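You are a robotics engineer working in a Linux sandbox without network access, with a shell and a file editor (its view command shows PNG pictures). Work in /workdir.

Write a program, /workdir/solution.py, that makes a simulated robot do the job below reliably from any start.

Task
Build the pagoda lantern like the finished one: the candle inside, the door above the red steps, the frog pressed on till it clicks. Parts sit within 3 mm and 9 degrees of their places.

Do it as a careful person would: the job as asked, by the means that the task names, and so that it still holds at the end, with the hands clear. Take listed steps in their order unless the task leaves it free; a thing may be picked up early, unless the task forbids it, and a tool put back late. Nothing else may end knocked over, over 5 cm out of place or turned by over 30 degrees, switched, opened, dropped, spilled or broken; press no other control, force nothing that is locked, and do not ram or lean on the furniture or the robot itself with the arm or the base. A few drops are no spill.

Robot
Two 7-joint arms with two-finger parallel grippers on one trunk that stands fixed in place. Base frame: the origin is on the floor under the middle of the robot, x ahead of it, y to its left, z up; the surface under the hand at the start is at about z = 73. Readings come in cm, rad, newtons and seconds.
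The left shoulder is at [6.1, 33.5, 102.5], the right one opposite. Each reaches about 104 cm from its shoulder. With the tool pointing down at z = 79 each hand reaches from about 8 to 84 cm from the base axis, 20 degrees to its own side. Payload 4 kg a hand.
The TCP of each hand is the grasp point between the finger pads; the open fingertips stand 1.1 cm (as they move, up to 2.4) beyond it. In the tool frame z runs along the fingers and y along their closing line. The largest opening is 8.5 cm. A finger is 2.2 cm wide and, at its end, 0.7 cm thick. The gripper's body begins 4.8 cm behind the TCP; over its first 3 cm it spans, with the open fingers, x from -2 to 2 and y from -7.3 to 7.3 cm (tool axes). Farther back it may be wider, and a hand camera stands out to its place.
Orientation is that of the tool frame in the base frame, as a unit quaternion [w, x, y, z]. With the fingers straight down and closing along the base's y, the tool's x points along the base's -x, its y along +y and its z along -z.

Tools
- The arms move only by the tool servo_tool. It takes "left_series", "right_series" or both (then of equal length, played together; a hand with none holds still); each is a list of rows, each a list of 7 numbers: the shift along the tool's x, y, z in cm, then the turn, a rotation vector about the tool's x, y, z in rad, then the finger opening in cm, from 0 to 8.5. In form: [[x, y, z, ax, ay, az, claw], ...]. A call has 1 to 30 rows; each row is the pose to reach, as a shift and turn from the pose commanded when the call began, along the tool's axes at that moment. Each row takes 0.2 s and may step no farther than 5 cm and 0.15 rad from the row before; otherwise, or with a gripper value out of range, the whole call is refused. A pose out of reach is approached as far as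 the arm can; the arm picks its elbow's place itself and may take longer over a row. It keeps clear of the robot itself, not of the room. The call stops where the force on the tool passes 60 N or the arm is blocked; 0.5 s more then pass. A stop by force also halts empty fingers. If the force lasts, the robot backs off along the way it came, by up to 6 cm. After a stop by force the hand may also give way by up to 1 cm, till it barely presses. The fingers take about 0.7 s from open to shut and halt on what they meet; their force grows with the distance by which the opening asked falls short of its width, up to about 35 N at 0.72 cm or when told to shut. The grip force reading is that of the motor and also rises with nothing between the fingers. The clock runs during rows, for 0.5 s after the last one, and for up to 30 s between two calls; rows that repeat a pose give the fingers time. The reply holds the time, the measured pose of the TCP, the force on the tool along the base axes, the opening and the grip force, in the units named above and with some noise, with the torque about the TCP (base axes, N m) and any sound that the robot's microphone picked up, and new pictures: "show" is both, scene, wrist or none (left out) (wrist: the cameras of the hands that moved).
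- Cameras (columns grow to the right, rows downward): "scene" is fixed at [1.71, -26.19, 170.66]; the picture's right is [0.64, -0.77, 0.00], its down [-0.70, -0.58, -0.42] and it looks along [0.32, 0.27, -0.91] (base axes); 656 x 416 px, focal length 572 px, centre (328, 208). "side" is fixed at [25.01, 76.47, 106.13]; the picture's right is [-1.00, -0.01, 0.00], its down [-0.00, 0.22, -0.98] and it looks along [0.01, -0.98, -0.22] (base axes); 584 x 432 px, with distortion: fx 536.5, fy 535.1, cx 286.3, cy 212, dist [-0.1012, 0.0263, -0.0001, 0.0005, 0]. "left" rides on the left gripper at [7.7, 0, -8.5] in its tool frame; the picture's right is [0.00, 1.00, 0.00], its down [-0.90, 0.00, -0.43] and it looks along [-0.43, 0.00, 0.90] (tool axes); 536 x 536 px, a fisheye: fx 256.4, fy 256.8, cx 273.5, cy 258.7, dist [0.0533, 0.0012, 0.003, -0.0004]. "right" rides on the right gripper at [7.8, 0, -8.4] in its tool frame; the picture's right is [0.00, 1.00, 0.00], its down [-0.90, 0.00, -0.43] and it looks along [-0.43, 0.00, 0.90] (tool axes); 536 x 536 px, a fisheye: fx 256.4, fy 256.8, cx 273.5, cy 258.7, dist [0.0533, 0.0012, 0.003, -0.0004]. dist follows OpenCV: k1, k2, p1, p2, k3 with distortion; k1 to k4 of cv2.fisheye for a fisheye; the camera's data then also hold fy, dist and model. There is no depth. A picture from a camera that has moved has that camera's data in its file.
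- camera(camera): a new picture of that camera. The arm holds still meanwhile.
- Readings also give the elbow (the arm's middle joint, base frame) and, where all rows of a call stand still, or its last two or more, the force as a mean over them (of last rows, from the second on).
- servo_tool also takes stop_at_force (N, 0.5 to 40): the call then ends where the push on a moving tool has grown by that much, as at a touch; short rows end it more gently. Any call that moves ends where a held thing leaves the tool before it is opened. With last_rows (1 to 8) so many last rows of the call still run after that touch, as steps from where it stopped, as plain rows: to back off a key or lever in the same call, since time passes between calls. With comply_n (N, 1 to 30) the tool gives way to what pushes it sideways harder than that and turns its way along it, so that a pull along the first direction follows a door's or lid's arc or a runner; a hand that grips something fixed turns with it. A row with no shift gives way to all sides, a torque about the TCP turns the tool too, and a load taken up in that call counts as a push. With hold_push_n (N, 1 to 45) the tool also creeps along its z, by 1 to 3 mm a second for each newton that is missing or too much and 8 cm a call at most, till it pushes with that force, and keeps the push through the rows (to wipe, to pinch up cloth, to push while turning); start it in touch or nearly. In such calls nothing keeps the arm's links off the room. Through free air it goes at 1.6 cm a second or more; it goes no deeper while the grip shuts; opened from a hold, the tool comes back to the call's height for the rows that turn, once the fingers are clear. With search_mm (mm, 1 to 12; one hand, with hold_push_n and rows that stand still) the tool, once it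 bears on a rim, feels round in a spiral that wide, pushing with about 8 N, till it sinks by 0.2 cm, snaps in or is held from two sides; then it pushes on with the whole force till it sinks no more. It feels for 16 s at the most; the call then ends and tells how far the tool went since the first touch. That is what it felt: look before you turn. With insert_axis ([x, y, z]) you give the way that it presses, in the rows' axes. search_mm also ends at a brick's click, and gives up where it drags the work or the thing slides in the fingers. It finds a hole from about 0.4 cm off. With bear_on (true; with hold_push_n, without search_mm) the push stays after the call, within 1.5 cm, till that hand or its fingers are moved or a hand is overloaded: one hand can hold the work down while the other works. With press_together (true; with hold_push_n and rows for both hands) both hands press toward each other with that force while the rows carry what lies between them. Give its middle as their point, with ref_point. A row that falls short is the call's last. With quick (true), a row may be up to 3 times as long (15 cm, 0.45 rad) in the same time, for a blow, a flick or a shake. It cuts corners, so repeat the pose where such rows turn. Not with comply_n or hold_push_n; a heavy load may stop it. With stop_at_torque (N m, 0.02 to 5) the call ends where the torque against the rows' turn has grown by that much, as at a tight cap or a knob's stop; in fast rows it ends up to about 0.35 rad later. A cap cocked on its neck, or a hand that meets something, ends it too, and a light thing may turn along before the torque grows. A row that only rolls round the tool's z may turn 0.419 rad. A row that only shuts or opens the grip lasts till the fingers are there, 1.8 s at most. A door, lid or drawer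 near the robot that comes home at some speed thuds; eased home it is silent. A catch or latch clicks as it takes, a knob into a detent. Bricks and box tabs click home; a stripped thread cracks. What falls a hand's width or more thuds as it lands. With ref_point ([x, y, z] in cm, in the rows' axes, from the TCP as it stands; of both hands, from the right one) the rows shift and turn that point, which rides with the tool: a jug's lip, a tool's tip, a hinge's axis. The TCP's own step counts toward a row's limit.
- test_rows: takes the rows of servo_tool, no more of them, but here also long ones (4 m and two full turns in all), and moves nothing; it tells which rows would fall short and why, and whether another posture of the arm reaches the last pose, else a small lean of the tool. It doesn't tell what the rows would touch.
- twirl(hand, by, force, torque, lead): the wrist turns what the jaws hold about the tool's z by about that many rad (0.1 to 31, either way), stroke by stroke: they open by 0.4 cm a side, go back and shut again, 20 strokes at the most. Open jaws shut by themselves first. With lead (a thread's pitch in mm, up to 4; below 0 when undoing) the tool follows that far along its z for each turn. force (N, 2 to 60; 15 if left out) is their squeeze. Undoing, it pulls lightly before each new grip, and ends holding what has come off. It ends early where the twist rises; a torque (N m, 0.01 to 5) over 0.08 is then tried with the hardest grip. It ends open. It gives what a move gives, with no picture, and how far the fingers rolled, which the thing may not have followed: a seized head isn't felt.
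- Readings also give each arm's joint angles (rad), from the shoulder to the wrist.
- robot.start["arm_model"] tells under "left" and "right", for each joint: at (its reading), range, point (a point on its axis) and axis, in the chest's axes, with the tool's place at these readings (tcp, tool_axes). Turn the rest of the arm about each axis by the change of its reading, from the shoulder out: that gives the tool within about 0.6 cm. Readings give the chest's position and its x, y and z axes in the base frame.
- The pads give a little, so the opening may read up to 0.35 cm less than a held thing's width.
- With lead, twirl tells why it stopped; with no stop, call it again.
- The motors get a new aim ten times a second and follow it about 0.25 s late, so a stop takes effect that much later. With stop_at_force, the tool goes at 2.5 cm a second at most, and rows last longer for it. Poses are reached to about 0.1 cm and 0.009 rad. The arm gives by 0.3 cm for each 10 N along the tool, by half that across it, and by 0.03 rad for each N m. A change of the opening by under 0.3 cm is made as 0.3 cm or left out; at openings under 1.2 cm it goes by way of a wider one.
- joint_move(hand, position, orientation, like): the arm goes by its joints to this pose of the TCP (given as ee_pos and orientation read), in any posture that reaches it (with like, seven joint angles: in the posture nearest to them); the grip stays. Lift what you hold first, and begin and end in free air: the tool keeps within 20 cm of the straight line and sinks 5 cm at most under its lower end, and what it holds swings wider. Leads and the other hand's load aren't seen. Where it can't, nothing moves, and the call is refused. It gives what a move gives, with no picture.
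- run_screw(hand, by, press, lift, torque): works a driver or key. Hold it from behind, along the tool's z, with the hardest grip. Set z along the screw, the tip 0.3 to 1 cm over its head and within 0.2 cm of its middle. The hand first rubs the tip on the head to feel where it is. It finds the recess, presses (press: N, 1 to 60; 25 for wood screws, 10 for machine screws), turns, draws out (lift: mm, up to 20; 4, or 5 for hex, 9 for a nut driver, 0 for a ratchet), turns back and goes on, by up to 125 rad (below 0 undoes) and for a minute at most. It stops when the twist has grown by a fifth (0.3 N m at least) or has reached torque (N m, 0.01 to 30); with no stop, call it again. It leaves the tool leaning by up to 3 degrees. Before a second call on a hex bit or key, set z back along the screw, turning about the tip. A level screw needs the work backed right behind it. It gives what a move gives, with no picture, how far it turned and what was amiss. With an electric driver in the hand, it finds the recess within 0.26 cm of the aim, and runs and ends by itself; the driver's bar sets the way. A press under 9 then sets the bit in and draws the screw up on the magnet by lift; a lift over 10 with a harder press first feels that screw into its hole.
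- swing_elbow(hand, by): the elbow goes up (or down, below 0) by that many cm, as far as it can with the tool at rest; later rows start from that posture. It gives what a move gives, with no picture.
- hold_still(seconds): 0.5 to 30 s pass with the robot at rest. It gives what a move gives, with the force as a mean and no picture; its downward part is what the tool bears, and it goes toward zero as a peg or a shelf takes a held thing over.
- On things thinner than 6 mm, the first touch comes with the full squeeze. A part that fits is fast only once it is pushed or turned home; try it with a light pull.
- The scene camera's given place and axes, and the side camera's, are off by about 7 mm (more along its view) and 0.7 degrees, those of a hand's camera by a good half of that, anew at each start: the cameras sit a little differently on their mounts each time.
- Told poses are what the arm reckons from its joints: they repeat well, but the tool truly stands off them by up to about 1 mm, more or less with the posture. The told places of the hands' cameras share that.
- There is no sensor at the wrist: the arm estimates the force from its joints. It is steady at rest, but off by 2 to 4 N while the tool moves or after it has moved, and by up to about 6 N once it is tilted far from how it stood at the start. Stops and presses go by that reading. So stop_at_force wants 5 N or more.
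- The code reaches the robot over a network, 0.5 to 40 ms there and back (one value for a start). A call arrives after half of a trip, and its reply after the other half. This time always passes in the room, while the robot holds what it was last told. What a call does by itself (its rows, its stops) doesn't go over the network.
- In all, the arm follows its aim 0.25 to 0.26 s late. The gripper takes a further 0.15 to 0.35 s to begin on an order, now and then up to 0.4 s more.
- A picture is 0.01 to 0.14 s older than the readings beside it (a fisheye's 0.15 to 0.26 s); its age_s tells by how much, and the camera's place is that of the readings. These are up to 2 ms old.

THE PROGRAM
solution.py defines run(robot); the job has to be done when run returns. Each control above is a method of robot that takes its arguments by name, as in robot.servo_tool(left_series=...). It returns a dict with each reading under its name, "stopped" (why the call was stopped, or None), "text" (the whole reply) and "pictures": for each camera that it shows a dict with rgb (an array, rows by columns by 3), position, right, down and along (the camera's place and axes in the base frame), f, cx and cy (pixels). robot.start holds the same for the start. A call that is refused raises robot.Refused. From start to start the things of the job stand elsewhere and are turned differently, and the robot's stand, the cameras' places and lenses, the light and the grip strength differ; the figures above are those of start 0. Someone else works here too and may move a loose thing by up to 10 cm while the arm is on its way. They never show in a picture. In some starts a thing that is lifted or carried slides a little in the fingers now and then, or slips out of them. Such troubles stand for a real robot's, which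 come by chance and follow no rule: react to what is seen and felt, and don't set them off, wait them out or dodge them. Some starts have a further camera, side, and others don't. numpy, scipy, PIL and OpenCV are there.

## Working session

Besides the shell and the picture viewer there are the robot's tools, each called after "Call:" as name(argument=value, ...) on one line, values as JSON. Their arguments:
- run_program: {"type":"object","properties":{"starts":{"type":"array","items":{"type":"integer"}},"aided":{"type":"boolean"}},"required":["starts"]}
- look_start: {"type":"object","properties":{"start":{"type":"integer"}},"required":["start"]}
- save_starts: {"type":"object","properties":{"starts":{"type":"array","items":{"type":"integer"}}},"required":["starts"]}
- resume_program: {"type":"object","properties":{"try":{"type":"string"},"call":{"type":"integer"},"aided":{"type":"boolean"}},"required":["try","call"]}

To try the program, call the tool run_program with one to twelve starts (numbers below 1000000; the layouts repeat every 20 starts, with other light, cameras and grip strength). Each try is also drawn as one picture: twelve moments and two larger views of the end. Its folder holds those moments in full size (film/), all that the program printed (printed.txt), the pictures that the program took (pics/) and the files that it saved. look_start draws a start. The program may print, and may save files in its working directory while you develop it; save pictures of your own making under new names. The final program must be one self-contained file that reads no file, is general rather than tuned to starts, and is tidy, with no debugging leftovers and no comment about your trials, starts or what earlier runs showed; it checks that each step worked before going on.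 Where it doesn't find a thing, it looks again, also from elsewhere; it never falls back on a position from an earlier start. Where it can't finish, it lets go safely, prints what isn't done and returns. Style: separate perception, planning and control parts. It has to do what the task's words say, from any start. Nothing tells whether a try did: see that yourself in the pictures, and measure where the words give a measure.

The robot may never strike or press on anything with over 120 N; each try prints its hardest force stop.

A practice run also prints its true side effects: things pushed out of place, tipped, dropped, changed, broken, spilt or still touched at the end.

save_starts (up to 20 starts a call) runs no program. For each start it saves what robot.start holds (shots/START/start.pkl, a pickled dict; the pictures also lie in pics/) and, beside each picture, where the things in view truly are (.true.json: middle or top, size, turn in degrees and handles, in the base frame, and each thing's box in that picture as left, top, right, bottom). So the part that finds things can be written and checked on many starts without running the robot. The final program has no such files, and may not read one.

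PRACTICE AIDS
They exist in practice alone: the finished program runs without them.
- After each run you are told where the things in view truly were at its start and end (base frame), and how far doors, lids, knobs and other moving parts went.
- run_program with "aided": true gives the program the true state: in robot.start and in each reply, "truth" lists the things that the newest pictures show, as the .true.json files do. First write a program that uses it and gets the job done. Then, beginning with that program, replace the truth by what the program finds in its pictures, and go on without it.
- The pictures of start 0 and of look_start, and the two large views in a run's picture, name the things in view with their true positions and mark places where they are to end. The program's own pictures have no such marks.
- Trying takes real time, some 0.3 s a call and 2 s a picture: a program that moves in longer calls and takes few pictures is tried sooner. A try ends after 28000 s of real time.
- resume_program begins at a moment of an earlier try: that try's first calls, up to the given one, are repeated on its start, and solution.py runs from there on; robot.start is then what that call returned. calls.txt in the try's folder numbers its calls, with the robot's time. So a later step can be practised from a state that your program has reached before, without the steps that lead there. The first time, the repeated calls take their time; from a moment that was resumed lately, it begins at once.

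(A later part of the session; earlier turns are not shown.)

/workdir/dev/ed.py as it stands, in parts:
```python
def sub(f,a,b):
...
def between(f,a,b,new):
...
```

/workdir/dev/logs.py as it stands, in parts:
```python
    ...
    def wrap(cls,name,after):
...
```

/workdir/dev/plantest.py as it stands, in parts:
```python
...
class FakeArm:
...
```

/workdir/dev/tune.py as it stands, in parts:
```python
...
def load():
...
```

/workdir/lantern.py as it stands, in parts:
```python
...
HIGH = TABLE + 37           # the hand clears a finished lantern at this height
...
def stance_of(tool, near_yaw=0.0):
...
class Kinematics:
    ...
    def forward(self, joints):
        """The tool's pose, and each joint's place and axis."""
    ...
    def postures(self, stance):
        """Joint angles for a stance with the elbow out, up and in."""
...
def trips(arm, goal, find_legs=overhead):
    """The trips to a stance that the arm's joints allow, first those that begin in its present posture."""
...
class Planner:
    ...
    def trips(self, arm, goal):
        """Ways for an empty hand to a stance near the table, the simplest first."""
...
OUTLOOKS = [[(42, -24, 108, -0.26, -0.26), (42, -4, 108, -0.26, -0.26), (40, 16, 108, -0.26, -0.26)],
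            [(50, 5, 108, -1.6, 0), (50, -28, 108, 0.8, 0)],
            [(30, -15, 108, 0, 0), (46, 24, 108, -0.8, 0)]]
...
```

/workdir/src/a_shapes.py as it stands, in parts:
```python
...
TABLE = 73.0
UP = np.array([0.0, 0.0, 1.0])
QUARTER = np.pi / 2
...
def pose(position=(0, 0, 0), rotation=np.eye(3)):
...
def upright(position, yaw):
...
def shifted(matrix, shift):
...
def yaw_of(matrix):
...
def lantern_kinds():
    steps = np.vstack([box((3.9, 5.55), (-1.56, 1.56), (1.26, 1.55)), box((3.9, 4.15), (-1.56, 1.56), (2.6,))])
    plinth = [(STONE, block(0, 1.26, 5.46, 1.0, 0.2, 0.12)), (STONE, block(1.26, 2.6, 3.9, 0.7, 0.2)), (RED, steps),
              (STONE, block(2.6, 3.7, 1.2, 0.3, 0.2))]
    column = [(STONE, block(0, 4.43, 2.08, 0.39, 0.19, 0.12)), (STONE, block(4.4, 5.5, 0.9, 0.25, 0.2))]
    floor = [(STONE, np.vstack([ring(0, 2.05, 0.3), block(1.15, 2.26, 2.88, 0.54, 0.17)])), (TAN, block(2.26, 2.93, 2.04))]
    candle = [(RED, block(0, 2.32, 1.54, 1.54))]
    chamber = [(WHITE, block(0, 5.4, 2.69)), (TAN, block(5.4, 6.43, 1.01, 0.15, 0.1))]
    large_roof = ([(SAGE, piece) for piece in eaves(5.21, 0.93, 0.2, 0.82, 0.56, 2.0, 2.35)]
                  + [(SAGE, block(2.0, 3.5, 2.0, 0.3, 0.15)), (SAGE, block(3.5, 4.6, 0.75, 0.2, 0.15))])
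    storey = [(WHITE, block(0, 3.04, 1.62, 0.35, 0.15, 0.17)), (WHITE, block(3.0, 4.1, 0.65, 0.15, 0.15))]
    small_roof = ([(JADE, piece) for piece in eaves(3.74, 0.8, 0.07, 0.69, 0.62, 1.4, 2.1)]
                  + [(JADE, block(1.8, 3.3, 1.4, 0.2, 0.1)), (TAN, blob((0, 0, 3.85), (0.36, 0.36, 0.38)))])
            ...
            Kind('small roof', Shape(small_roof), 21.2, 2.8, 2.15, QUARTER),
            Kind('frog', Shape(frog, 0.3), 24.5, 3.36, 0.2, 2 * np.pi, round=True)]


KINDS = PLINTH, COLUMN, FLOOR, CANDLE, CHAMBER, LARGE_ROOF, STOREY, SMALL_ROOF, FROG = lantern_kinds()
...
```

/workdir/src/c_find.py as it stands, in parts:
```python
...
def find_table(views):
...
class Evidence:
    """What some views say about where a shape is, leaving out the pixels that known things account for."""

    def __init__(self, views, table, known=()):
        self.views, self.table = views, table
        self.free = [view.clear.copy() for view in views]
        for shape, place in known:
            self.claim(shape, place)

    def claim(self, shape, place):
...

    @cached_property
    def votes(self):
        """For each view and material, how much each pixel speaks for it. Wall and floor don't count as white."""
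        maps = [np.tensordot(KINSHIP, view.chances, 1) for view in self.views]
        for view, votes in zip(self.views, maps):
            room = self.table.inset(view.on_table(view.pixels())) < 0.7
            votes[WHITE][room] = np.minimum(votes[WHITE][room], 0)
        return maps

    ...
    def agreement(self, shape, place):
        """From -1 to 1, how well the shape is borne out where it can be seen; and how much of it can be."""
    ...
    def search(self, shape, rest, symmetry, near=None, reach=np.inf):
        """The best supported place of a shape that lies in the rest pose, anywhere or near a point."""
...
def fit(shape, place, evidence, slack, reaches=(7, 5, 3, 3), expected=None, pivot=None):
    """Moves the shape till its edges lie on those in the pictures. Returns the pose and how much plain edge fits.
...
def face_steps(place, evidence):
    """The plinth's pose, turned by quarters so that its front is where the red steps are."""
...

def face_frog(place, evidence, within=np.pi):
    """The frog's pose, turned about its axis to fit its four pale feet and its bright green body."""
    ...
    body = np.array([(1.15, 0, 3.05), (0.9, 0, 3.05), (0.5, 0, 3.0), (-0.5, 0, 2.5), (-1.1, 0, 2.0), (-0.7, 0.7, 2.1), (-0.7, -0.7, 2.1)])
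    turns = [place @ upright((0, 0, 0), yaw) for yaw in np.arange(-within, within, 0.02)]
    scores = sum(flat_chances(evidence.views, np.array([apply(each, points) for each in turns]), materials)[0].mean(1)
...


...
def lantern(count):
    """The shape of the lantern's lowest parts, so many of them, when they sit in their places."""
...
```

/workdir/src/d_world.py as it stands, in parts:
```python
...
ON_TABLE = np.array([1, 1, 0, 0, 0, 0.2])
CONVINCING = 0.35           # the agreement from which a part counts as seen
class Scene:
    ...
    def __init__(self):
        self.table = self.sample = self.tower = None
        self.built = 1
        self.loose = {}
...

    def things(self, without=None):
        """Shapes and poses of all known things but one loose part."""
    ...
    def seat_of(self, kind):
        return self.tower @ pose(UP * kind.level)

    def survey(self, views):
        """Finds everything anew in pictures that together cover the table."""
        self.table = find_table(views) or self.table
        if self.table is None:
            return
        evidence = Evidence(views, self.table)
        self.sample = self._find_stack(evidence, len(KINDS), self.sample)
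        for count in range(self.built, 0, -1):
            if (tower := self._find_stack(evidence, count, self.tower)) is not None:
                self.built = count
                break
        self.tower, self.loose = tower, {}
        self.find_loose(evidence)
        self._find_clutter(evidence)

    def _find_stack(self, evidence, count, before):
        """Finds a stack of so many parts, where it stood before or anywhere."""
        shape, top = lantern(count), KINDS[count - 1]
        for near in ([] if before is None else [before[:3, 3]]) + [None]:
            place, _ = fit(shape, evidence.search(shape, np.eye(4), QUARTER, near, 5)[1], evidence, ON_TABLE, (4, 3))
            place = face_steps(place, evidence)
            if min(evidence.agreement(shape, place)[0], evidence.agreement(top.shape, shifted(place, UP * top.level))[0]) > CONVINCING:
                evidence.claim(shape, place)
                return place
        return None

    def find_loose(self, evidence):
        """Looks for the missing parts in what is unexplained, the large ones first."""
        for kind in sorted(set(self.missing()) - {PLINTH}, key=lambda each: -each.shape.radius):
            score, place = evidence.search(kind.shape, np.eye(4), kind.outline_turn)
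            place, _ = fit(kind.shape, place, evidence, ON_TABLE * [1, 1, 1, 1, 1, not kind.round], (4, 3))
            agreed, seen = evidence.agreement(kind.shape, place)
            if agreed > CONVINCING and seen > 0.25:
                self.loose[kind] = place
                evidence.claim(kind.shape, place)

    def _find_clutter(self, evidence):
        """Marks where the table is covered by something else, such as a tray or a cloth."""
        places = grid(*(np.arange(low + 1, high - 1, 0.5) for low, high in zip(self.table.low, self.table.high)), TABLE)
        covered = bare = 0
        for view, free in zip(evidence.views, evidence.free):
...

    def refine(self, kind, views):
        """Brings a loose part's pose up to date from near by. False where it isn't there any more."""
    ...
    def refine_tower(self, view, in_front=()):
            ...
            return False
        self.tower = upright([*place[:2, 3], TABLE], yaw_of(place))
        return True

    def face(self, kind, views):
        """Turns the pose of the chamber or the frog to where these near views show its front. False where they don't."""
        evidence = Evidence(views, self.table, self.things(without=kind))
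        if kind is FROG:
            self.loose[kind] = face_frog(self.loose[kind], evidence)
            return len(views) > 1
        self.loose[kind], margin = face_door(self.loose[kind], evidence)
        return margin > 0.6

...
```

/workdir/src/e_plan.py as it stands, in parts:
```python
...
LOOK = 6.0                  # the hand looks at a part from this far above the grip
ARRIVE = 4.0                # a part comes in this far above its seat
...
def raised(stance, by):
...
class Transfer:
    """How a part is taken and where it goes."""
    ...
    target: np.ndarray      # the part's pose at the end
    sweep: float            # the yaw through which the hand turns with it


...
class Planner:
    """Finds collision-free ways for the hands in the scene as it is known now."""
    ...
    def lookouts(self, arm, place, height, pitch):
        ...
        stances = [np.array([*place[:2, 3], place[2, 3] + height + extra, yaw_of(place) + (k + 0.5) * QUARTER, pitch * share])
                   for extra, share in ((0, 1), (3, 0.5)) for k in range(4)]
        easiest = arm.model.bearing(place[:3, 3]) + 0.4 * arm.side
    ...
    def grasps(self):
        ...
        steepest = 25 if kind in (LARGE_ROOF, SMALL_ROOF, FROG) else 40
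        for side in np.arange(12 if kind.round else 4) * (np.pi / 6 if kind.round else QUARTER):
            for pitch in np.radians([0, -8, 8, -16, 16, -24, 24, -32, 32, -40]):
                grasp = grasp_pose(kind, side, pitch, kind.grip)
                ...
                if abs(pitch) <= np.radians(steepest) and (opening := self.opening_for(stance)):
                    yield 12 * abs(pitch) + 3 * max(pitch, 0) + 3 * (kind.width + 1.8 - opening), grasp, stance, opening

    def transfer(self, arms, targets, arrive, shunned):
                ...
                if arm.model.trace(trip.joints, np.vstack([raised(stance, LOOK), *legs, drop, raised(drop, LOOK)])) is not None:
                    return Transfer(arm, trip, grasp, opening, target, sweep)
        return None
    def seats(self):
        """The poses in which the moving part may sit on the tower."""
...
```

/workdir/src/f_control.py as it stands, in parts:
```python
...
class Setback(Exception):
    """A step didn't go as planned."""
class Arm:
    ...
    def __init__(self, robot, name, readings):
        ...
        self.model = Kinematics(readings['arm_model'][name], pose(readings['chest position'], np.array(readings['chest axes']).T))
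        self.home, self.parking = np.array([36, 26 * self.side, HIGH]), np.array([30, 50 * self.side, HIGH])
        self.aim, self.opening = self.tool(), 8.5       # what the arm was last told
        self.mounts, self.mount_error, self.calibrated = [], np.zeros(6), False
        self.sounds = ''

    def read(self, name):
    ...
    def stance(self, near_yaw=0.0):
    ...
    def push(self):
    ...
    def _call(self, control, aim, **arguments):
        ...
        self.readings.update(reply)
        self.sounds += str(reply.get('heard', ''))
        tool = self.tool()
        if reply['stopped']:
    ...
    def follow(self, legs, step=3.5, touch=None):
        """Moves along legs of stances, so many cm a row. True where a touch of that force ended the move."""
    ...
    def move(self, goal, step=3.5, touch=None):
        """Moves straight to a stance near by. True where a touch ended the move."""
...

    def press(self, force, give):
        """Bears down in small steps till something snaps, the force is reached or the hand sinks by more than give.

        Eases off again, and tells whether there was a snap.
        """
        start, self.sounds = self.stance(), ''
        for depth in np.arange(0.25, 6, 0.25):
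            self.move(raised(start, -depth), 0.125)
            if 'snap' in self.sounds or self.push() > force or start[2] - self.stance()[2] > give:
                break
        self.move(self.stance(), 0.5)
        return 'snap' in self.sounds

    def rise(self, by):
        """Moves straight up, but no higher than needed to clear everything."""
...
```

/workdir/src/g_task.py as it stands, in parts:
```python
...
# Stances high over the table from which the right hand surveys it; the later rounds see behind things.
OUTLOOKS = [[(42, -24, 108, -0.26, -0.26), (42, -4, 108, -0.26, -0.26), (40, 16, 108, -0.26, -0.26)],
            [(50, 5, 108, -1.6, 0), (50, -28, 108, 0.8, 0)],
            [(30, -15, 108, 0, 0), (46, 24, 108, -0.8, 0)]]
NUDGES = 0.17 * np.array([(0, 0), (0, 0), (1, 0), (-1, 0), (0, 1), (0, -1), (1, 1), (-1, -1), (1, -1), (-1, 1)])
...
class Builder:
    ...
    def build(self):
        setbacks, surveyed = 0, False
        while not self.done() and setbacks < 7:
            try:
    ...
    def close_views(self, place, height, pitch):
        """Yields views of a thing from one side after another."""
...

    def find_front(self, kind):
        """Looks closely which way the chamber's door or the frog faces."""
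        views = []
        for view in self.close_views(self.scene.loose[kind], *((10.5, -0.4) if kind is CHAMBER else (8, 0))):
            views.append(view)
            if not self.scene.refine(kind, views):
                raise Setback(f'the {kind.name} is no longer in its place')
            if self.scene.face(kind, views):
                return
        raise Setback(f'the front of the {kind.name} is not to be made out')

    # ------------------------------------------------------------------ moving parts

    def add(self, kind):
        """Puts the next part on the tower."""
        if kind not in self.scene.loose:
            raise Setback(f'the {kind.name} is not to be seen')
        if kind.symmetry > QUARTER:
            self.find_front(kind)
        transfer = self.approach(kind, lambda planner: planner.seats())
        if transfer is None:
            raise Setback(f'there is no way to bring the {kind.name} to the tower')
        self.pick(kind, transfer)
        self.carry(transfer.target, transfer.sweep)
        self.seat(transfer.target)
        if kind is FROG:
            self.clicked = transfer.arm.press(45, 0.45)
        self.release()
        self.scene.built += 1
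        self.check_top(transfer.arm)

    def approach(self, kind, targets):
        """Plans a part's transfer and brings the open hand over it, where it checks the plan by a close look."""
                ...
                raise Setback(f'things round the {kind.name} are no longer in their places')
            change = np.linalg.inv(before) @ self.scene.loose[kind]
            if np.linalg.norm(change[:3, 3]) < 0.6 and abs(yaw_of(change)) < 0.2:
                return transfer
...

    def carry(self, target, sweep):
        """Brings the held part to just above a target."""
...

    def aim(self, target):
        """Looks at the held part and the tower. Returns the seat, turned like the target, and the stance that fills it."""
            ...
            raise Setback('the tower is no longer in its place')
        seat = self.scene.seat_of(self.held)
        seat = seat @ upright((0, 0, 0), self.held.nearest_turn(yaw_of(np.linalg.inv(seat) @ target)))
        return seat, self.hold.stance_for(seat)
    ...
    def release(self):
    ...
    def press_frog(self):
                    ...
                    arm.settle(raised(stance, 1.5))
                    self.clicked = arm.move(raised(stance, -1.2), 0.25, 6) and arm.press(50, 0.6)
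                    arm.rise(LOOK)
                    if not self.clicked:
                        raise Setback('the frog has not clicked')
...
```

```bash
cd /workdir && cat build.sh dev/wrapper.py dev/rec.py dev/logs.py dev/ed.py dev/data.py dev/draw.py dev/mont.py dev/plantest.py dev/replay.py; ls runs | tail -30
```

```text
#!/bin/sh
cd /workdir; python - <<'P'
import glob
open('lantern.py','w').write('\n\n'.join(open(f).read() for f in sorted(glob.glob('src/*.py'))))
P
import sys; sys.path[:0]=['/workdir/dev','/workdir']
import lantern, rec
def run(robot): rec.run(lantern, robot)
"""Recorder, replay and logging around the real program (development only)."""
import pickle, time, glob, os, traceback, numpy as np, cv2
from data import NAMES, truepose
np.set_printoptions(precision=2,suppress=True,linewidth=220)
def pack(r):
    r=dict(r); r['pictures']={c:{**p,'rgb':cv2.imencode('.png',p['rgb'])[1]} for c,p in (r.get('pictures') or {}).items()}; return r
def unpack(r):
    r=dict(r); r['pictures']={c:{**p,'rgb':cv2.imdecode(p['rgb'],1)} for c,p in r['pictures'].items()}; return r
class Recorder:
    def __init__(s,robot):
        s.robot=robot; s.start=robot.start; s.Refused=robot.Refused; s.log=[('start',{},pack(robot.start))]; s.truth={}; s.note(robot.start)
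    def note(s,r):
        for t in r.get('truth') or []: s.truth[t['name']]=t
        s.last=r
    def __getattr__(s,name):
        def call(**a):
            try: r=getattr(s.robot,name)(**a)
            except s.Refused as e: s.log.append((name,a,str(e))); raise
            s.log.append((name,a,pack(r))); s.note(r); return r
        return call
    def n(s): return len(s.log)-1
class End(BaseException): pass
class Replay:
    class Refused(Exception): pass
    def __init__(s,run,until=1e9):
        s.rec=pickle.load(open(glob.glob(f'/workdir/runs/{run}/log.pkl')[0],'rb')); s.start=unpack(s.rec[0][2]); s.i=0; s.until=until
    def __getattr__(s,name):
        def call(**a):
            s.i+=1
            if s.i>=len(s.rec) or s.i>s.until: raise End()
            while s.rec[s.i][0]!=name:
                if name=='camera' or s.rec[s.i][0]=='joint_move':
                    s.i+=1
                    if s.i>=len(s.rec): raise End()
                else:
                    s.i-=1; j=s.i
                    while j and (s.rec[j][0]=='camera' or isinstance(s.rec[j][2],str)): j-=1
                    return {**unpack(s.rec[j][2]),'stopped':None}
            r=s.rec[s.i][2]
            if isinstance(r,str): raise s.Refused(r)
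            return unpack(r)
        return call
def views(run,L):
    """All views of a run with the final calibration: list of (call, hand, View, truth)."""
    rec=pickle.load(open(glob.glob(f'/workdir/runs/{run}/log.pkl')[0],'rb')); mounts=pickle.load(open(glob.glob(f'/workdir/runs/{run}/mounts.pkl')[0],'rb')); last=rec[0][2]; out={}; M={'left':[],'right':[]}
    for i,(name,a,r) in enumerate(rec):
        if name=='camera':
            h=a['camera']; T=L.pose(last[h+'_ee_pos'],L.Rotation.from_quat(np.roll(last[h+'_orientation'],-1)).as_matrix())
            C=L.camera_pose(r['pictures'][h]); M[h].append(np.linalg.inv(T)@C); T=C@np.linalg.inv(L.squared(np.mean(M[h],0)))
            v=L.View(unpack(r)['pictures'][h],mounts[h],T,min(max(last[h+'_grip_width'],0),8.5)); v.truth={t['name']:t for t in r.get('truth') or []}; v.hand=h; out[i]=v
        elif not isinstance(r,str): last=r
    return out
def run(L,robot,save=True):
    R=Recorder(robot); import logs; B=logs.attach(L,R,save); t=time.time()
    try: L.run(R)
    except Exception: traceback.print_exc(file=__import__('sys').stdout)
    finally:
        print('calls',R.n(),'cpu',round(time.process_time()),'real',round(time.time()-t))
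        if save:
            pickle.dump(R.log,open('log.pkl','wb')); pickle.dump({a.name:a.mount_error for a in (B[0].left,B[0].right)},open('mounts.pkl','wb'))
import numpy as np, builtins
from data import NAMES, truepose
TN={i:n for n,i in NAMES.items()}
def attach(L,R,save):
    B=[]
    if not hasattr(L,'_orig'): L._orig={}
    F=open('log.txt','w') if save else None
    def say(*a): builtins.print('%3d'%R.n(),*a,file=F,flush=True)
    def loud(*a):
        say(*a)
        if save and 'is in place' not in a[0]: builtins.print(R.n(),a[0][:110])
    L.print=loud
    def wrap(cls,name,after):
        if not hasattr(cls,name): return
        f=L._orig.setdefault((cls,name),getattr(cls,name))
        def g(*a,**k):
            r=f(*a,**k); after(r,*a,**k); return r
        setattr(cls,name,g)
    def vs(kind,P):
        t=R.truth.get(TN[L.KINDS.index(kind)])
        if not t: return ''
        T=truepose(t); return 'err %s %d tilt %s'%(P[:3,3]-T[:3,3],round(np.degrees(L.wrap(L.yaw_of(P)-L.yaw_of(T),kind.symmetry))) if kind.symmetry else 0,t['tilt'])
    def six(P): return '%s %s'%(P[:3,3],np.degrees(L.turn_vector(P)).round(1))
    wrap(L.Builder,'__init__',lambda r,b,robot:B.append(b))
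    wrap(L.Scene,'survey',lambda r,s,v:say('survey',len(v),'built',s.built,'missing',[k.name for k in s.missing()],'tipped',[(k.name,round(np.degrees(L.tilt_of(p)))) for k,p in s.loose.items() if L.tilt_of(p)>.1]))
    wrap(L,'calibrate',lambda r,*a:say('calib',r[0][:3],np.degrees(r[0][3:]),r[1]))
    wrap(L.Scene,'refine',lambda r,s,k,v:say('  refine',k.name,r,vs(k,s.loose[k])))
    wrap(L.Scene,'face',lambda r,s,k,v:say('  face',k.name,r,vs(k,s.loose[k])))
    wrap(L.Scene,'refine_tower',lambda r,s,*a:say('  tower',r,s.tower[:2,3],round(np.degrees(L.yaw_of(s.tower)),1),vs(L.PLINTH,s.tower)))
    wrap(L.Planner,'transfer',lambda r,p,*a:say('plan',p.kind.name,r and (r.arm.name,'reform' if r.trip.posture is not None else '',np.degrees(r.trip.legs[-1][-1][3:]).round(),round(np.degrees(r.sweep)),r.opening)))
    wrap(L.Hold,'__init__',lambda r,h,k,place,v,*a:say('  hold moved',six(np.linalg.inv(place)@v.tool@h.pose),'bias',(np.linalg.inv(h.first)@h.first_seen)[:3,3]))
    wrap(L.Hold,'update',lambda r,h,v:say('  slid',r,'%.2f'%h.likeness,six(np.linalg.inv(h.first)@h.pose),vs(h.kind,v.tool@h.pose)))
    wrap(L.Scene,'top_sits',lambda r,s,v:say('  top',r,'%.2f'%getattr(s,'agreed',0),six(getattr(s,'off',np.eye(4))),vs(L.KINDS[s.built-1],s.seat_of(L.KINDS[s.built-1]))))
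    def moved(r,arm,goal,step=3.5,touch=None):
        b=B[0]
        if step<.4:
            gap=(arm.tool()@b.hold.pose)[2,3]-b.scene.seat_of(b.held)[2,3] if b.hold else arm.stance()[2]
            say('  push',touch,r,'gap %.2f'%gap,arm.read('ft_force'),R.last.get('heard',''))
    wrap(L.Arm,'move',moved)
    def called(r,arm,control,aim,**a):
        if R.last.get('heard'): say('  heard',R.last['heard'])
        if 'like' in a: say('  joint_move',np.array(a['like']),arm.joints())
    wrap(L.Arm,'_call',called)
    return B
def sub(f,a,b):
    f='/workdir/src/'+f; s=open(f).read(); assert s.count(a)==1,(f,s.count(a),a[:60]); open(f,'w').write(s.replace(a,b))
def between(f,a,b,new):
    f='/workdir/src/'+f; s=open(f).read(); i=s.index(a); j=s.index(b,i) if b else len(s); open(f,'w').write(s[:i]+new+s[j:])
import pickle,glob,json,numpy as np
NAMES={'lantern plinth':0,'lantern column':1,'lantern floor':2,'red candle':3,'lantern chamber':4,'large lantern roof':5,'upper lantern storey':6,'small lantern roof':7,'frog finial':8}
def shots(run): return pickle.load(open(f'/workdir/runs/{run}/shots.pkl','rb'))
def truepose(t):
    a=np.radians(t['yaw']-90); T=np.eye(4); T[:2,:2]=[[np.cos(a),-np.sin(a)],[np.sin(a),np.cos(a)]]; T[:3,3]=[*t['centre'][:2],t['foot_top_z'][0]]; return T
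def toolpose(x):
    T=np.eye(4); T[:3,3],T[:3,:3]=x['pose']; return T
from lantern import *
def overlay(view,items,centre=None,half=90,zoom=3):
    if centre is None: centre=apply(items[0][1],items[0][0].centre)
    c=np.round(view.project(np.array(centre,float))).astype(int)
    M=np.array([[zoom,0,-(c[0]-half)*zoom],[0,zoom,-(c[1]-half)*zoom]],np.float32)
    im=cv2.warpAffine(view.rgb,M,(int(2*half*zoom),)*2,flags=cv2.INTER_CUBIC)
    im=np.clip(im*(105/view.wood[1]),0,255).astype(np.uint8)
    for it in items:
        sh,P=it[:2]; col=it[2] if len(it)>2 else (0,255,255)
        pts,_,_=outline(sh,P,view)
        for u in view.project(apply(P,pts)):
            u=(u-c+half)*zoom; cv2.circle(im,(int(round(u[0])),int(round(u[1]))),1,col,-1)
    return im
import numpy as np, cv2
def montage(ims,cols,name,labels=None):
    h=max(i.shape[0] for i in ims); w=max(i.shape[1] for i in ims)
    rows=-(-len(ims)//cols); W=np.zeros((rows*h,cols*w,3),np.uint8)
    for k,i in enumerate(ims):
        i=np.ascontiguousarray(i if i.ndim==3 else np.dstack([i]*3)).copy()
        if labels: cv2.putText(i,str(labels[k]),(3,14),0,.5,(255,255,0),1)
        W[k//cols*h:k//cols*h+i.shape[0],k%cols*w:k%cols*w+i.shape[1]]=i
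    cv2.imwrite(name,W[...,::-1])
import sys; sys.path.insert(0,'/workdir/dev'); sys.path.insert(0,'/workdir')
from lantern import *; from data import *; import time
np.set_printoptions(precision=1,suppress=True,linewidth=200)
class FakeArm:
    def __init__(s,name,st):
        s.name=name; s.side=1 if name=='left' else -1
        s.model=Kinematics(st['arm_model'][name],pose(st['chest position'],np.array(st['chest axes']).T)); s.home=np.array([38,25*s.side,HIGH])
        s.s=np.array([30,50*s.side,HIGH,1.2*s.side,0]); s.q=next(s.model.postures(s.s))
    def stance(s): return s.s
    def joints(s): return s.q
def scene_of(n):
    al={t['name']:t for f in glob.glob(f'/workdir/shots/{n}/pics/*.true.json') for t in json.load(open(f))['things']}; sam=al['finished pagoda lantern']
    sc=Scene(); c=np.array(sam['centre'][:2]); sc.table=Table(c+[-37.7,-46.5],c+[6.3,55]); sc.sample=truepose(sam); sc.tower=truepose(al['lantern plinth'])
    sc.loose={KINDS[i]:truepose(al[n]) for n,i in NAMES.items() if i}
    sc.clutter=grid(c[0]-17.7+np.arange(-10,10,.5),c[1]+27.5+np.arange(-10,10,.5),TABLE).reshape(-1,3)
    return sc
if __name__=='__main__':
  print(len(hand_points(8.5)),[len(part_points(k)) for k in KINDS])
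  for n in map(int,sys.argv[1:]):
    st=pickle.load(open(f'/workdir/shots/{n}/start.pkl','rb')); sc=scene_of(n); arms=[FakeArm(h,st) for h in('right','left')]; out=[]; t=time.time()
    for k in KINDS[1:]:
        p=Planner(sc,k); T=p.transfer([(0,arms[0]),(5,arms[1])],p.seats(),ARRIVE,[])
        if T is None: out.append('  NONE(%d)     '%len(list(p.grasps())))
        else:
            g=T.trip.legs[-1][-1]-[0,0,LOOK,0,0]; d=stance_of(T.target@T.grasp,g[3]+T.sweep); legs=p.carry(np.linalg.inv(T.grasp),g,raised(d,ARRIVE))
            T.arm.q=T.arm.model.trace(T.trip.joints,np.vstack([*legs,raised(d,LOOK)])); T.arm.s=raised(d,LOOK)
            out.append('%s%s%4d%4d%5d %.1f'%(T.arm.name[0],' ' if T.trip.posture is None else '*',np.degrees(wrap(g[3])),np.degrees(g[4]),np.degrees(T.sweep),T.opening-k.width))
        del sc.loose[k]; sc.built+=1
    print('%2d'%n,'|'.join(out),round(time.time()-t),flush=True)
import sys; sys.path[:0]=['/workdir/dev','/workdir']
import lantern as L, rec
try: rec.run(L,rec.Replay(sys.argv[1],int(sys.argv[2]) if len(sys.argv)>2 else 1e9),save=False)
except rec.End: pass
002_start0
003_start0
004_start4
005_start24
005_start4
005_start5
005_start6
006_start44
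007_start4
009_start1
009_start10
009_start11
009_start12
009_start2
009_start34
009_start8
009_start9
010_start40
010_start47
011_start41
011_start42
011_start43
011_start45
011_start46
011_start48
011_start49
011_start50
```

View /workdir/start0/pics/000_scene.png

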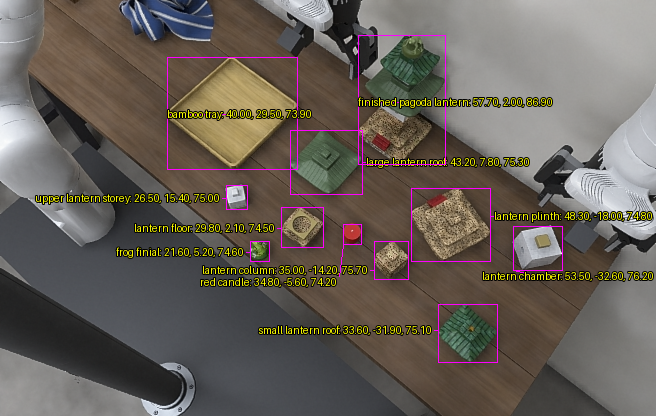

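```bash
cd /workdir && ./build.sh && cat > dev/hometest.py <<'E'
import sys; sys.path[:0]=['/workdir/dev','/workdir']
from plantest import *
np.set_printoptions(precision=2)
st=pickle.load(open('/workdir/shots/0/start.pkl','rb'))
a=FakeArm('right',st); print(a.model.limits.T)
for home in ((36,-26),(42,-8),(44,-15),(46,-20)):
  for z in (HIGH,HIGH+8):
    for q in a.model.postures(np.array([*home,z,0,0])): print(home,z,q,a.model.forward(q)[1][3].round())
for n in range(0,20):
    st=pickle.load(open(f'/workdir/shots/{n}/start.pkl','rb')); a=FakeArm('right',st); a.home=np.array([42,-8,HIGH])
    a.q=np.array(st['right_joint angles']); a.s=stance_of(pose(st['right_ee_pos'],Rotation.from_quat(np.roll(st['right_orientation'],-1)).as_matrix())); out=[]
    q0=a.q; s0=a.s
    for s in sum(OUTLOOKS,[]):
        t=next(trips(a,np.array(s)),None)
        out.append('-' if t is None else 'ok' if t.posture is None else 're')
        if t: a.q,a.s=t.joints,t.legs[-1][-1]
    print(n,s0,q0,out)
E
python dev/hometest.py
```

```text
[[-3.05 -2.2  -3.05  0.03 -3.05 -2.04 -3.05]
 [ 3.05  2.2   3.05  2.53  3.05  2.04  3.05]]
(36, -26) 110.0 [-0.69  0.02 -0.91  1.67  0.02  1.46  2.91] [  6. -34. 145.]
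(36, -26) 110.0 [ 0.22 -0.01 -0.    1.7  -0.    1.46  2.92] [  6. -34. 145.]
(36, -26) 110.0 [ 1.11 -0.05  0.86  1.72  0.04  1.46  2.88] [  6. -35. 145.]
(36, -26) 118.0 [-0.66  0.02 -0.89  1.42  0.02  1.71  2.91] [  6. -34. 145.]
(36, -26) 118.0 [ 0.23 -0.01  0.    1.44  0.    1.71  2.92] [  6. -34. 145.]
(36, -26) 118.0 [ 1.1  -0.04  0.84  1.46  0.03  1.71  2.88] [  6. -35. 145.]
(42, -8) 110.0 [ 0.07  0.41 -0.85  1.3   0.31  1.56  2.26] [ 22. -33. 141.]
(42, -8) 110.0 [ 0.56  0.3  -0.07  1.32  0.02  1.52  2.52] [ 17. -27. 143.]
(42, -8) 110.0 [ 1.16  0.35  0.83  1.35 -0.26  1.55  2.79] [ 13. -20. 142.]
(42, -8) 118.0 [ 0.13  0.42 -0.85  1.03  0.32  1.82  2.28] [ 23. -32. 141.]
(42, -8) 118.0 [ 0.56  0.32 -0.07  1.05  0.02  1.78  2.52] [ 17. -26. 142.]
(42, -8) 118.0 [ 1.1   0.37  0.84  1.07 -0.28  1.81  2.78] [ 14. -19. 142.]
(44, -15) 110.0 [-0.14  0.37 -0.86  1.36  0.27  1.53  2.44] [ 20. -36. 142.]
(44, -15) 110.0 [ 0.41  0.26 -0.04  1.38  0.01  1.5   2.69] [ 16. -29. 143.]
(44, -15) 110.0 [ 1.04  0.31  0.86  1.41 -0.23  1.53  2.94] [ 13. -22. 142.]
(44, -15) 118.0 [-0.08  0.37 -0.86  1.09  0.28  1.79  2.46] [ 21. -35. 142.]
(44, -15) 118.0 [ 0.41  0.27 -0.04  1.11  0.01  1.76  2.69] [ 16. -29. 143.]
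(44, -15) 118.0 [ 1.    0.32  0.88  1.14 -0.25  1.79  2.94] [ 14. -22. 142.]
(46, -20) 110.0 [-0.26  0.37 -0.86  1.36  0.27  1.53  2.57] [ 20. -38. 142.]
(46, -20) 110.0 [ 0.3   0.26 -0.01  1.38  0.    1.5   2.83] [ 16. -30. 143.]
(46, -20) 110.0 [ 0.92  0.31  0.86  1.41 -0.23  1.53  3.07] [ 15. -23. 142.]
(46, -20) 118.0 [-0.2   0.37 -0.86  1.09  0.28  1.79  2.59] [ 20. -37. 142.]
(46, -20) 118.0 [ 0.3   0.27 -0.01  1.11  0.    1.76  2.83] [ 17. -30. 143.]
(46, -20) 118.0 [ 0.87  0.32  0.88  1.13 -0.25  1.79  3.07] [ 15. -23. 142.]
0 [ 43.43 -32.68 106.63   0.     0.  ] [-0.93  0.62 -1.61  1.59  0.62  1.58  2.46] ['ok', 'ok', 'ok', 're', 'ok', 'ok', '-']
1 [ 42.86 -16.66 106.23  -0.     0.  ] [-0.15  0.32 -0.77  1.52  0.22  1.39  2.51] ['ok', 'ok', 'ok', 'ok', 'ok', 'ok', '-']
2 [ 47.51 -26.25 105.1    0.     0.  ] [-0.61  0.58 -1.31  1.49  0.56  1.5   2.45] ['ok', 'ok', 'ok', 'ok', 'ok', 'ok', '-']
3 [ 53.12 -33.35  99.66   0.    -0.  ] [-0.64  0.69 -1.16  1.45  0.63  1.41  2.62] ['ok', 'ok', 'ok', 'ok', 'ok', 'ok', '-']
4 [ 45.38 -29.78 105.48  -0.     0.  ] [-0.79  0.62 -1.5   1.56  0.62  1.54  2.42] ['ok', 'ok', 'ok', 're', 'ok', 'ok', '-']
5 [ 52.46 -14.23  99.85   0.    -0.  ] [ 0.03  0.57 -0.61  1.34  0.33  1.33  2.5 ] ['ok', 'ok', 'ok', 'ok', 'ok', 'ok', '-']
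6 [ 54.84 -30.41  97.67   0.     0.  ] [-0.53  0.71 -1.07  1.43  0.63  1.37  2.58] ['ok', 'ok', 'ok', 'ok', 'ok', 'ok', '-']
7 [ 43.39 -15.4  106.17   0.    -0.  ] [-0.1   0.34 -0.75  1.5   0.23  1.4   2.48] ['ok', 'ok', 'ok', 'ok', 'ok', 'ok', '-']
8 [ 45.21  -8.76 106.88   0.     0.  ] [ 0.34  0.38 -0.33  1.33  0.12  1.45  2.48] ['ok', 'ok', 'ok', 'ok', 'ok', 'ok', '-']
9 [ 52.68 -43.16  97.91   0.    -0.  ] [ 0.33  0.56  0.89  1.51 -0.44  1.28 -2.53] ['ok', 'ok', 'ok', 'ok', 'ok', 'ok', '-']
10 [ 45.46 -29.76 104.34   0.     0.  ] [-0.79  0.65 -1.51  1.59  0.65  1.52  2.4 ] ['ok', 'ok', 'ok', 're', 'ok', 'ok', '-']
11 [ 43.82 -13.92 106.6    0.    -0.  ] [-0.02  0.35 -0.7   1.45  0.22  1.42  2.46] ['ok', 'ok', 'ok', 'ok', 'ok', 'ok', '-']
12 [ 44.78 -10.3  105.56   0.    -0.  ] [ 0.18  0.39 -0.52  1.4   0.19  1.41  2.44] ['ok', 'ok', 'ok', 'ok', 'ok', 'ok', '-']
13 [ 47.08 -41.54 103.06  -0.01  -0.  ] [ 0.45  0.36  0.92  1.6  -0.29  1.33 -2.64] ['ok', 'ok', 'ok', 'ok', 'ok', 'ok', '-']
14 [ 51.3  -18.   103.79   0.    -0.  ] [-0.15  0.53 -0.8   1.34  0.37  1.42  2.51] ['ok', 'ok', 'ok', 'ok', 'ok', 'ok', '-']
15 [ 42.26 -34.24 107.51   0.    -0.  ] [ 2.05 -0.67  1.35  1.66  0.65  1.64  2.43] ['ok', 're', 'ok', 'ok', 'ok', 'ok', '-']
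16 [ 49.99 -21.49 105.67   0.    -0.  ] [-0.3   0.49 -0.9   1.37  0.38  1.46  2.55] ['ok', 'ok', 'ok', 'ok', 'ok', 'ok', '-']
17 [ 49.35 -22.78 103.05  -0.     0.  ] [-0.44  0.58 -1.14  1.46  0.52  1.43  2.44] ['ok', 'ok', 'ok', 'ok', 'ok', 'ok', '-']
18 [ 56.94 -43.75 100.06   0.    -0.  ] [ 0.36  0.72  1.12  1.31 -0.64  1.49 -2.44] ['ok', 'ok', 'ok', 'ok', 'ok', 'ok', '-']
19 [ 50.84 -19.2  101.98   0.     0.  ] [-0.23  0.55 -0.89  1.41  0.43  1.38  2.48] ['ok', 'ok', 'ok', 'ok', 'ok', 'ok', '-']
```

```bash
cd /workdir && cat > dev/p12.py <<'E'
from ed import *
# 1: white against the room
sub('c_find.py','''    """What some views say about where a shape is, leaving out the pixels that known things account for."""

    def __init__(self, views, table, known=()):
        self.views, self.table = views, table
''','''    """What some views say about where a shape is, leaving out the pixels that known things account for.

    Wary evidence doesn't take white for a part where the wall or the floor may show it.
    """

    def __init__(self, views, table, known=(), wary=False):
        self.views, self.table, self.wary = views, table, wary
''')
sub('c_find.py',''' speaks for it. Wall and floor don't count as white."""''',''' speaks for it."""''')
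sub('c_find.py','''        for view, votes in zip(self.views, maps):
''','''        for view, votes in zip(self.views, maps) if self.wary else ():
''')
between('d_world.py','    def survey(self, views):','    def _find_clutter','''    def survey(self, views):
        """Finds everything anew in pictures that together cover the table."""
        self.table = find_table(views) or self.table
        if self.table is None:
            return
        evidence = Evidence(views, self.table)
        self.sample = self._find_stack(evidence, len(KINDS), self.sample)
        towers = (self._find_stack(evidence, count, self.tower) for count in range(self.built, 0, -1))
        self.tower, self.loose = next((tower for tower in towers if tower is not None), None), {}
        evidence = Evidence(views, self.table, self.things(), wary=True)
        for kind in sorted(KINDS[self.built:], key=lambda each: -each.shape.radius):
            self._find_loose(evidence, kind)
        while self.tower is not None and self.built > 1 and self._has_fallen(evidence, KINDS[self.built - 1]):
            self.built -= 1
        self._find_clutter(evidence)

    def _find_stack(self, evidence, count, before):
        """Finds a stack of so many parts, where it stood before or anywhere."""
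        shape = lantern(count)
        for near in ([] if before is None else [before[:3, 3]]) + [None]:
            place, _ = fit(shape, evidence.search(shape, np.eye(4), QUARTER, near, 5)[1], evidence, ON_TABLE, (4, 3))
            place = face_steps(place, evidence)
            if evidence.agreement(shape, place)[0] > CONVINCING:
                evidence.claim(shape, place)
                return place
        return None

    def _find_loose(self, evidence, kind):
        """Looks for a part in what is unexplained. True where it is there."""
        _, place = evidence.search(kind.shape, np.eye(4), kind.outline_turn)
        place, _ = fit(kind.shape, place, evidence, ON_TABLE * [1, 1, 1, 1, 1, not kind.round], (4, 3))
        agreed, seen = evidence.agreement(kind.shape, place)
        if agreed < CONVINCING or seen < 0.25:
            return False
        self.loose[kind] = place
        evidence.claim(kind.shape, place)
        return True

    def _has_fallen(self, evidence, kind):
        """Whether a part that was built in is missing from its seat and lies on the table."""
        at_seat = Evidence(evidence.views, self.table, wary=True).agreement(kind.shape, self.seat_of(kind))[0]
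        return at_seat < CONVINCING and self._find_loose(evidence, kind)

''')
# 6: lean back toward the plinth's axis
sub('d_world.py','''        self.table = self.sample = self.tower = None
''','''        self.table = self.sample = self.tower = self.base = None
''')
sub('d_world.py','''        return self.tower @ pose(UP * kind.level)
''','''        return self.tower @ pose(UP * kind.level)

    def plumb(self):
        """A shift, within the play of the pegs, that brings the tower's top back toward the plinth's axis."""
        drift = self.base - self.tower[:3, 3]
        return drift * 0.08 / max(np.linalg.norm(drift), 0.08) * (np.linalg.norm(drift) < 0.5)
''')
sub('d_world.py','''        self.tower = upright([*place[:2, 3], TABLE], yaw_of(place))
''','''        self.tower = upright([*place[:2, 3], TABLE], yaw_of(place))
        if self.built == 1:
            self.base = self.tower[:3, 3]
''')
sub('g_task.py','''        seat = self.scene.seat_of(self.held)
''','''        seat = shifted(self.scene.seat_of(self.held), self.scene.plumb())
''')
# 3: the frog's heading
sub('d_world.py','''            self.loose[kind] = face_frog(self.loose[kind], evidence)
            return len(views) > 1
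''','''            self.loose[kind] = face_frog(self.loose[kind], evidence)
            return True
''')
sub('c_find.py','def face_frog(place, evidence, within=np.pi):','def face_frog(place, evidence):')
sub('c_find.py','np.arange(-within, within, 0.02)','np.arange(-np.pi, np.pi, 0.02)')
between('g_task.py','    def find_front(self, kind):','    # ------------------------------------------------------------------ moving','''    def find_front(self, kind):
        """Looks closely which way the chamber's door or the frog faces. Returns the views that show it."""
        views, plain = [], False
        for view in self.close_views(self.scene.loose[kind], *((10.5, -0.4) if kind is CHAMBER else (8, 0))):
            views.append(view)
            if not self.scene.refine(kind, views):
                raise Setback(f'the {kind.name} is no longer in its place')
            plain = self.scene.face(kind, views)
            if plain and (kind is CHAMBER or len(views) > 1):
                break
        if kind is CHAMBER and not plain:
            raise Setback("the chamber's door is not to be made out")
        return views

''')
sub('g_task.py','''        if kind.symmetry > QUARTER:
            self.find_front(kind)
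        transfer = self.approach(kind, lambda planner: planner.seats())
''','''        views = self.find_front(kind) if kind.symmetry > QUARTER else []
        transfer = self.approach(kind, Planner.seats, views)
''')
sub('g_task.py','def approach(self, kind, targets):','def approach(self, kind, targets, views):')
sub('g_task.py','''            change = np.linalg.inv(before) @ self.scene.loose[kind]
''','''            if kind is FROG:
                views = [*views, view] if np.linalg.norm((self.scene.loose[kind] - before)[:3, 3]) < 0.6 else [view]
                self.scene.face(kind, views)
            change = np.linalg.inv(before) @ self.scene.loose[kind]
''')
sub('e_plan.py','for extra, share in ((0, 1), (3, 0.5)) for k in range(4)]','for extra, share in ((0, 1), (3, 0.5), (7, 0)) for k in range(4)]')
# 4: carry along the planned way
sub('e_plan.py','''    sweep: float            # the yaw through which the hand turns with it
''','''    way: np.ndarray         # the stances that take it across
''')
sub('e_plan.py','return Transfer(arm, trip, grasp, opening, target, sweep)','return Transfer(arm, trip, grasp, opening, target, legs[1])')
sub('g_task.py','self.carry(transfer.target, transfer.sweep)','self.carry(transfer)')
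between('g_task.py','    def carry(self, target, sweep):','    def aim(','''    def carry(self, transfer):
        """Brings the held part to just above its target."""
        way = transfer.way
        start = self.holder.stance(way[0, 3])
        goal = raised(stance_of(transfer.target @ np.linalg.inv(self.hold.pose), way[-1, 3]), ARRIVE)
        lifted = np.array([*start[:2], max(way[0, 2], start[2] + 1), *start[3:]])
        self.holder.follow([np.array([start, lifted]), np.vstack([lifted, way[1:]]), np.array([way[-1], goal])], 2.5)

''')
# 5: home
sub('f_control.py','np.array([36, 26 * self.side, HIGH])','np.array([42, 8 * self.side, HIGH])')
sub('g_task.py','[[(42, -24, 108, -0.26, -0.26),','[[(45, -24, 108, -0.26, -0.26),')
sub('g_task.py','(46, 24, 108, -0.8, 0)]]','(38, 14, 108, 0.9, -0.2)]]')
# 2: the frog's click
between('f_control.py','    def press(self, force, give):','    def rise(','''    def press(self, force, give):
        """Bears down in small steps till something snaps, the force is reached or the hand sinks by more than give.

        Then eases off to a light push.
        """
        start, self.snapped = self.stance(), False
        for depth in np.arange(0.25, 6, 0.25):
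            self.move(raised(start, -depth), 0.125)
            if self.snapped or self.push() > force or start[2] - self.stance()[2] > give:
                break
        self.move(raised(self.stance(), -0.3), 0.5)

''')
sub('f_control.py','''        self.sounds = \'\'
''','''        self.snapped = False                            # whether a snap was heard, and no pop since
''')
sub('f_control.py','''        self.sounds += str(reply.get('heard', ''))
''','''        heard = str(reply.get('heard', ''))
        if 'snap' in heard or 'pop' in heard:
            self.snapped = heard.rfind('snap') > heard.rfind('pop')
''')
sub('g_task.py','''            self.clicked = transfer.arm.press(45, 0.45)
        self.release()
        self.scene.built += 1
''','''            transfer.arm.press(45, 0.4)
        self.release()
        self.scene.built += 1
        self.clicked = kind is FROG and transfer.arm.snapped
''')
sub('g_task.py','''                    self.clicked = arm.move(raised(stance, -1.2), 0.25, 6) and arm.press(50, 0.6)
                    arm.rise(LOOK)
''','''                    arm.snapped = False
                    if arm.move(raised(stance, -1.2), 0.25, 6) and not arm.snapped:
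                        arm.press(50, 0.6)
                    arm.rise(LOOK)
                    self.clicked = arm.snapped
''')
sub('e_plan.py','''        for side in np.arange(12 if kind.round else 4) * (np.pi / 6 if kind.round else QUARTER):
''','''        for side in np.arange(0, 2 * np.pi - 0.01, np.pi / 6 if kind.round else QUARTER):
            askew = abs(wrap(side, QUARTER)) * (kind is FROG)       # square to the roof, the fingertips pass its neck
''')
sub('e_plan.py','yield 12 * abs(pitch) + 3 * max(pitch, 0) +','yield 12 * abs(pitch) + 3 * max(pitch, 0) + 12 * askew +')
sub('a_shapes.py',"24.5, 3.36, 0.2,","24.5, 3.36, 0.3,")
sub('g_task.py','setbacks < 7','setbacks < 12')
E
cd dev && python p12.py && cd .. && sed -i "s/round(np.degrees(r.sweep))/round(np.degrees(r.way[-1,3]-r.way[0,3]))/" dev/logs.py && ./build.sh && python dev/hometest.py | tail -20 | cut -c70- && grep -n "heard" runs/011_start49/log.txt | head
```

```text
  1.58  2.46] ['ok', 'ok', 'ok', 're', 'ok', 'ok', 'ok']
  1.39  2.51] ['ok', 'ok', 'ok', 'ok', 'ok', 'ok', 'ok']
  1.5   2.45] ['ok', 'ok', 'ok', 'ok', 'ok', 'ok', 'ok']
  1.41  2.62] ['ok', 'ok', 'ok', 'ok', 'ok', 'ok', 'ok']
  1.54  2.42] ['ok', 'ok', 'ok', 're', 'ok', 'ok', 'ok']
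  1.33  2.5 ] ['ok', 'ok', 'ok', 'ok', 'ok', 'ok', 're']
  1.37  2.58] ['ok', 'ok', 'ok', 'ok', 'ok', 'ok', 'ok']
  1.4   2.48] ['ok', 'ok', 'ok', 'ok', 'ok', 'ok', 'ok']
  1.45  2.48] ['ok', 'ok', 'ok', 'ok', 'ok', 'ok', 're']
  1.28 -2.53] ['ok', 'ok', 'ok', 'ok', 'ok', 'ok', 're']
5  1.52  2.4 ] ['ok', 'ok', 'ok', 're', 'ok', 'ok', 'ok']
2  1.42  2.46] ['ok', 'ok', 'ok', 'ok', 'ok', 'ok', 're']
9  1.41  2.44] ['ok', 'ok', 'ok', 'ok', 'ok', 'ok', 're']
9  1.33 -2.64] ['ok', 'ok', 'ok', 'ok', 'ok', 'ok', 're']
7  1.42  2.51] ['ok', 'ok', 'ok', 'ok', 'ok', 'ok', 'ok']
5  1.64  2.43] ['ok', 're', 'ok', 'ok', 'ok', 'ok', 're']
8  1.46  2.55] ['ok', 'ok', 'ok', 'ok', 'ok', 'ok', 'ok']
2  1.43  2.44] ['ok', 'ok', 'ok', 'ok', 'ok', 'ok', 'ok']
4  1.49 -2.44] ['ok', 'ok', 'ok', 'ok', 'ok', 'ok', 're']
3  1.38  2.48] ['ok', 'ok', 'ok', 'ok', 'ok', 'ok', 'ok']
117:219   heard snap
119:220   heard pop
```

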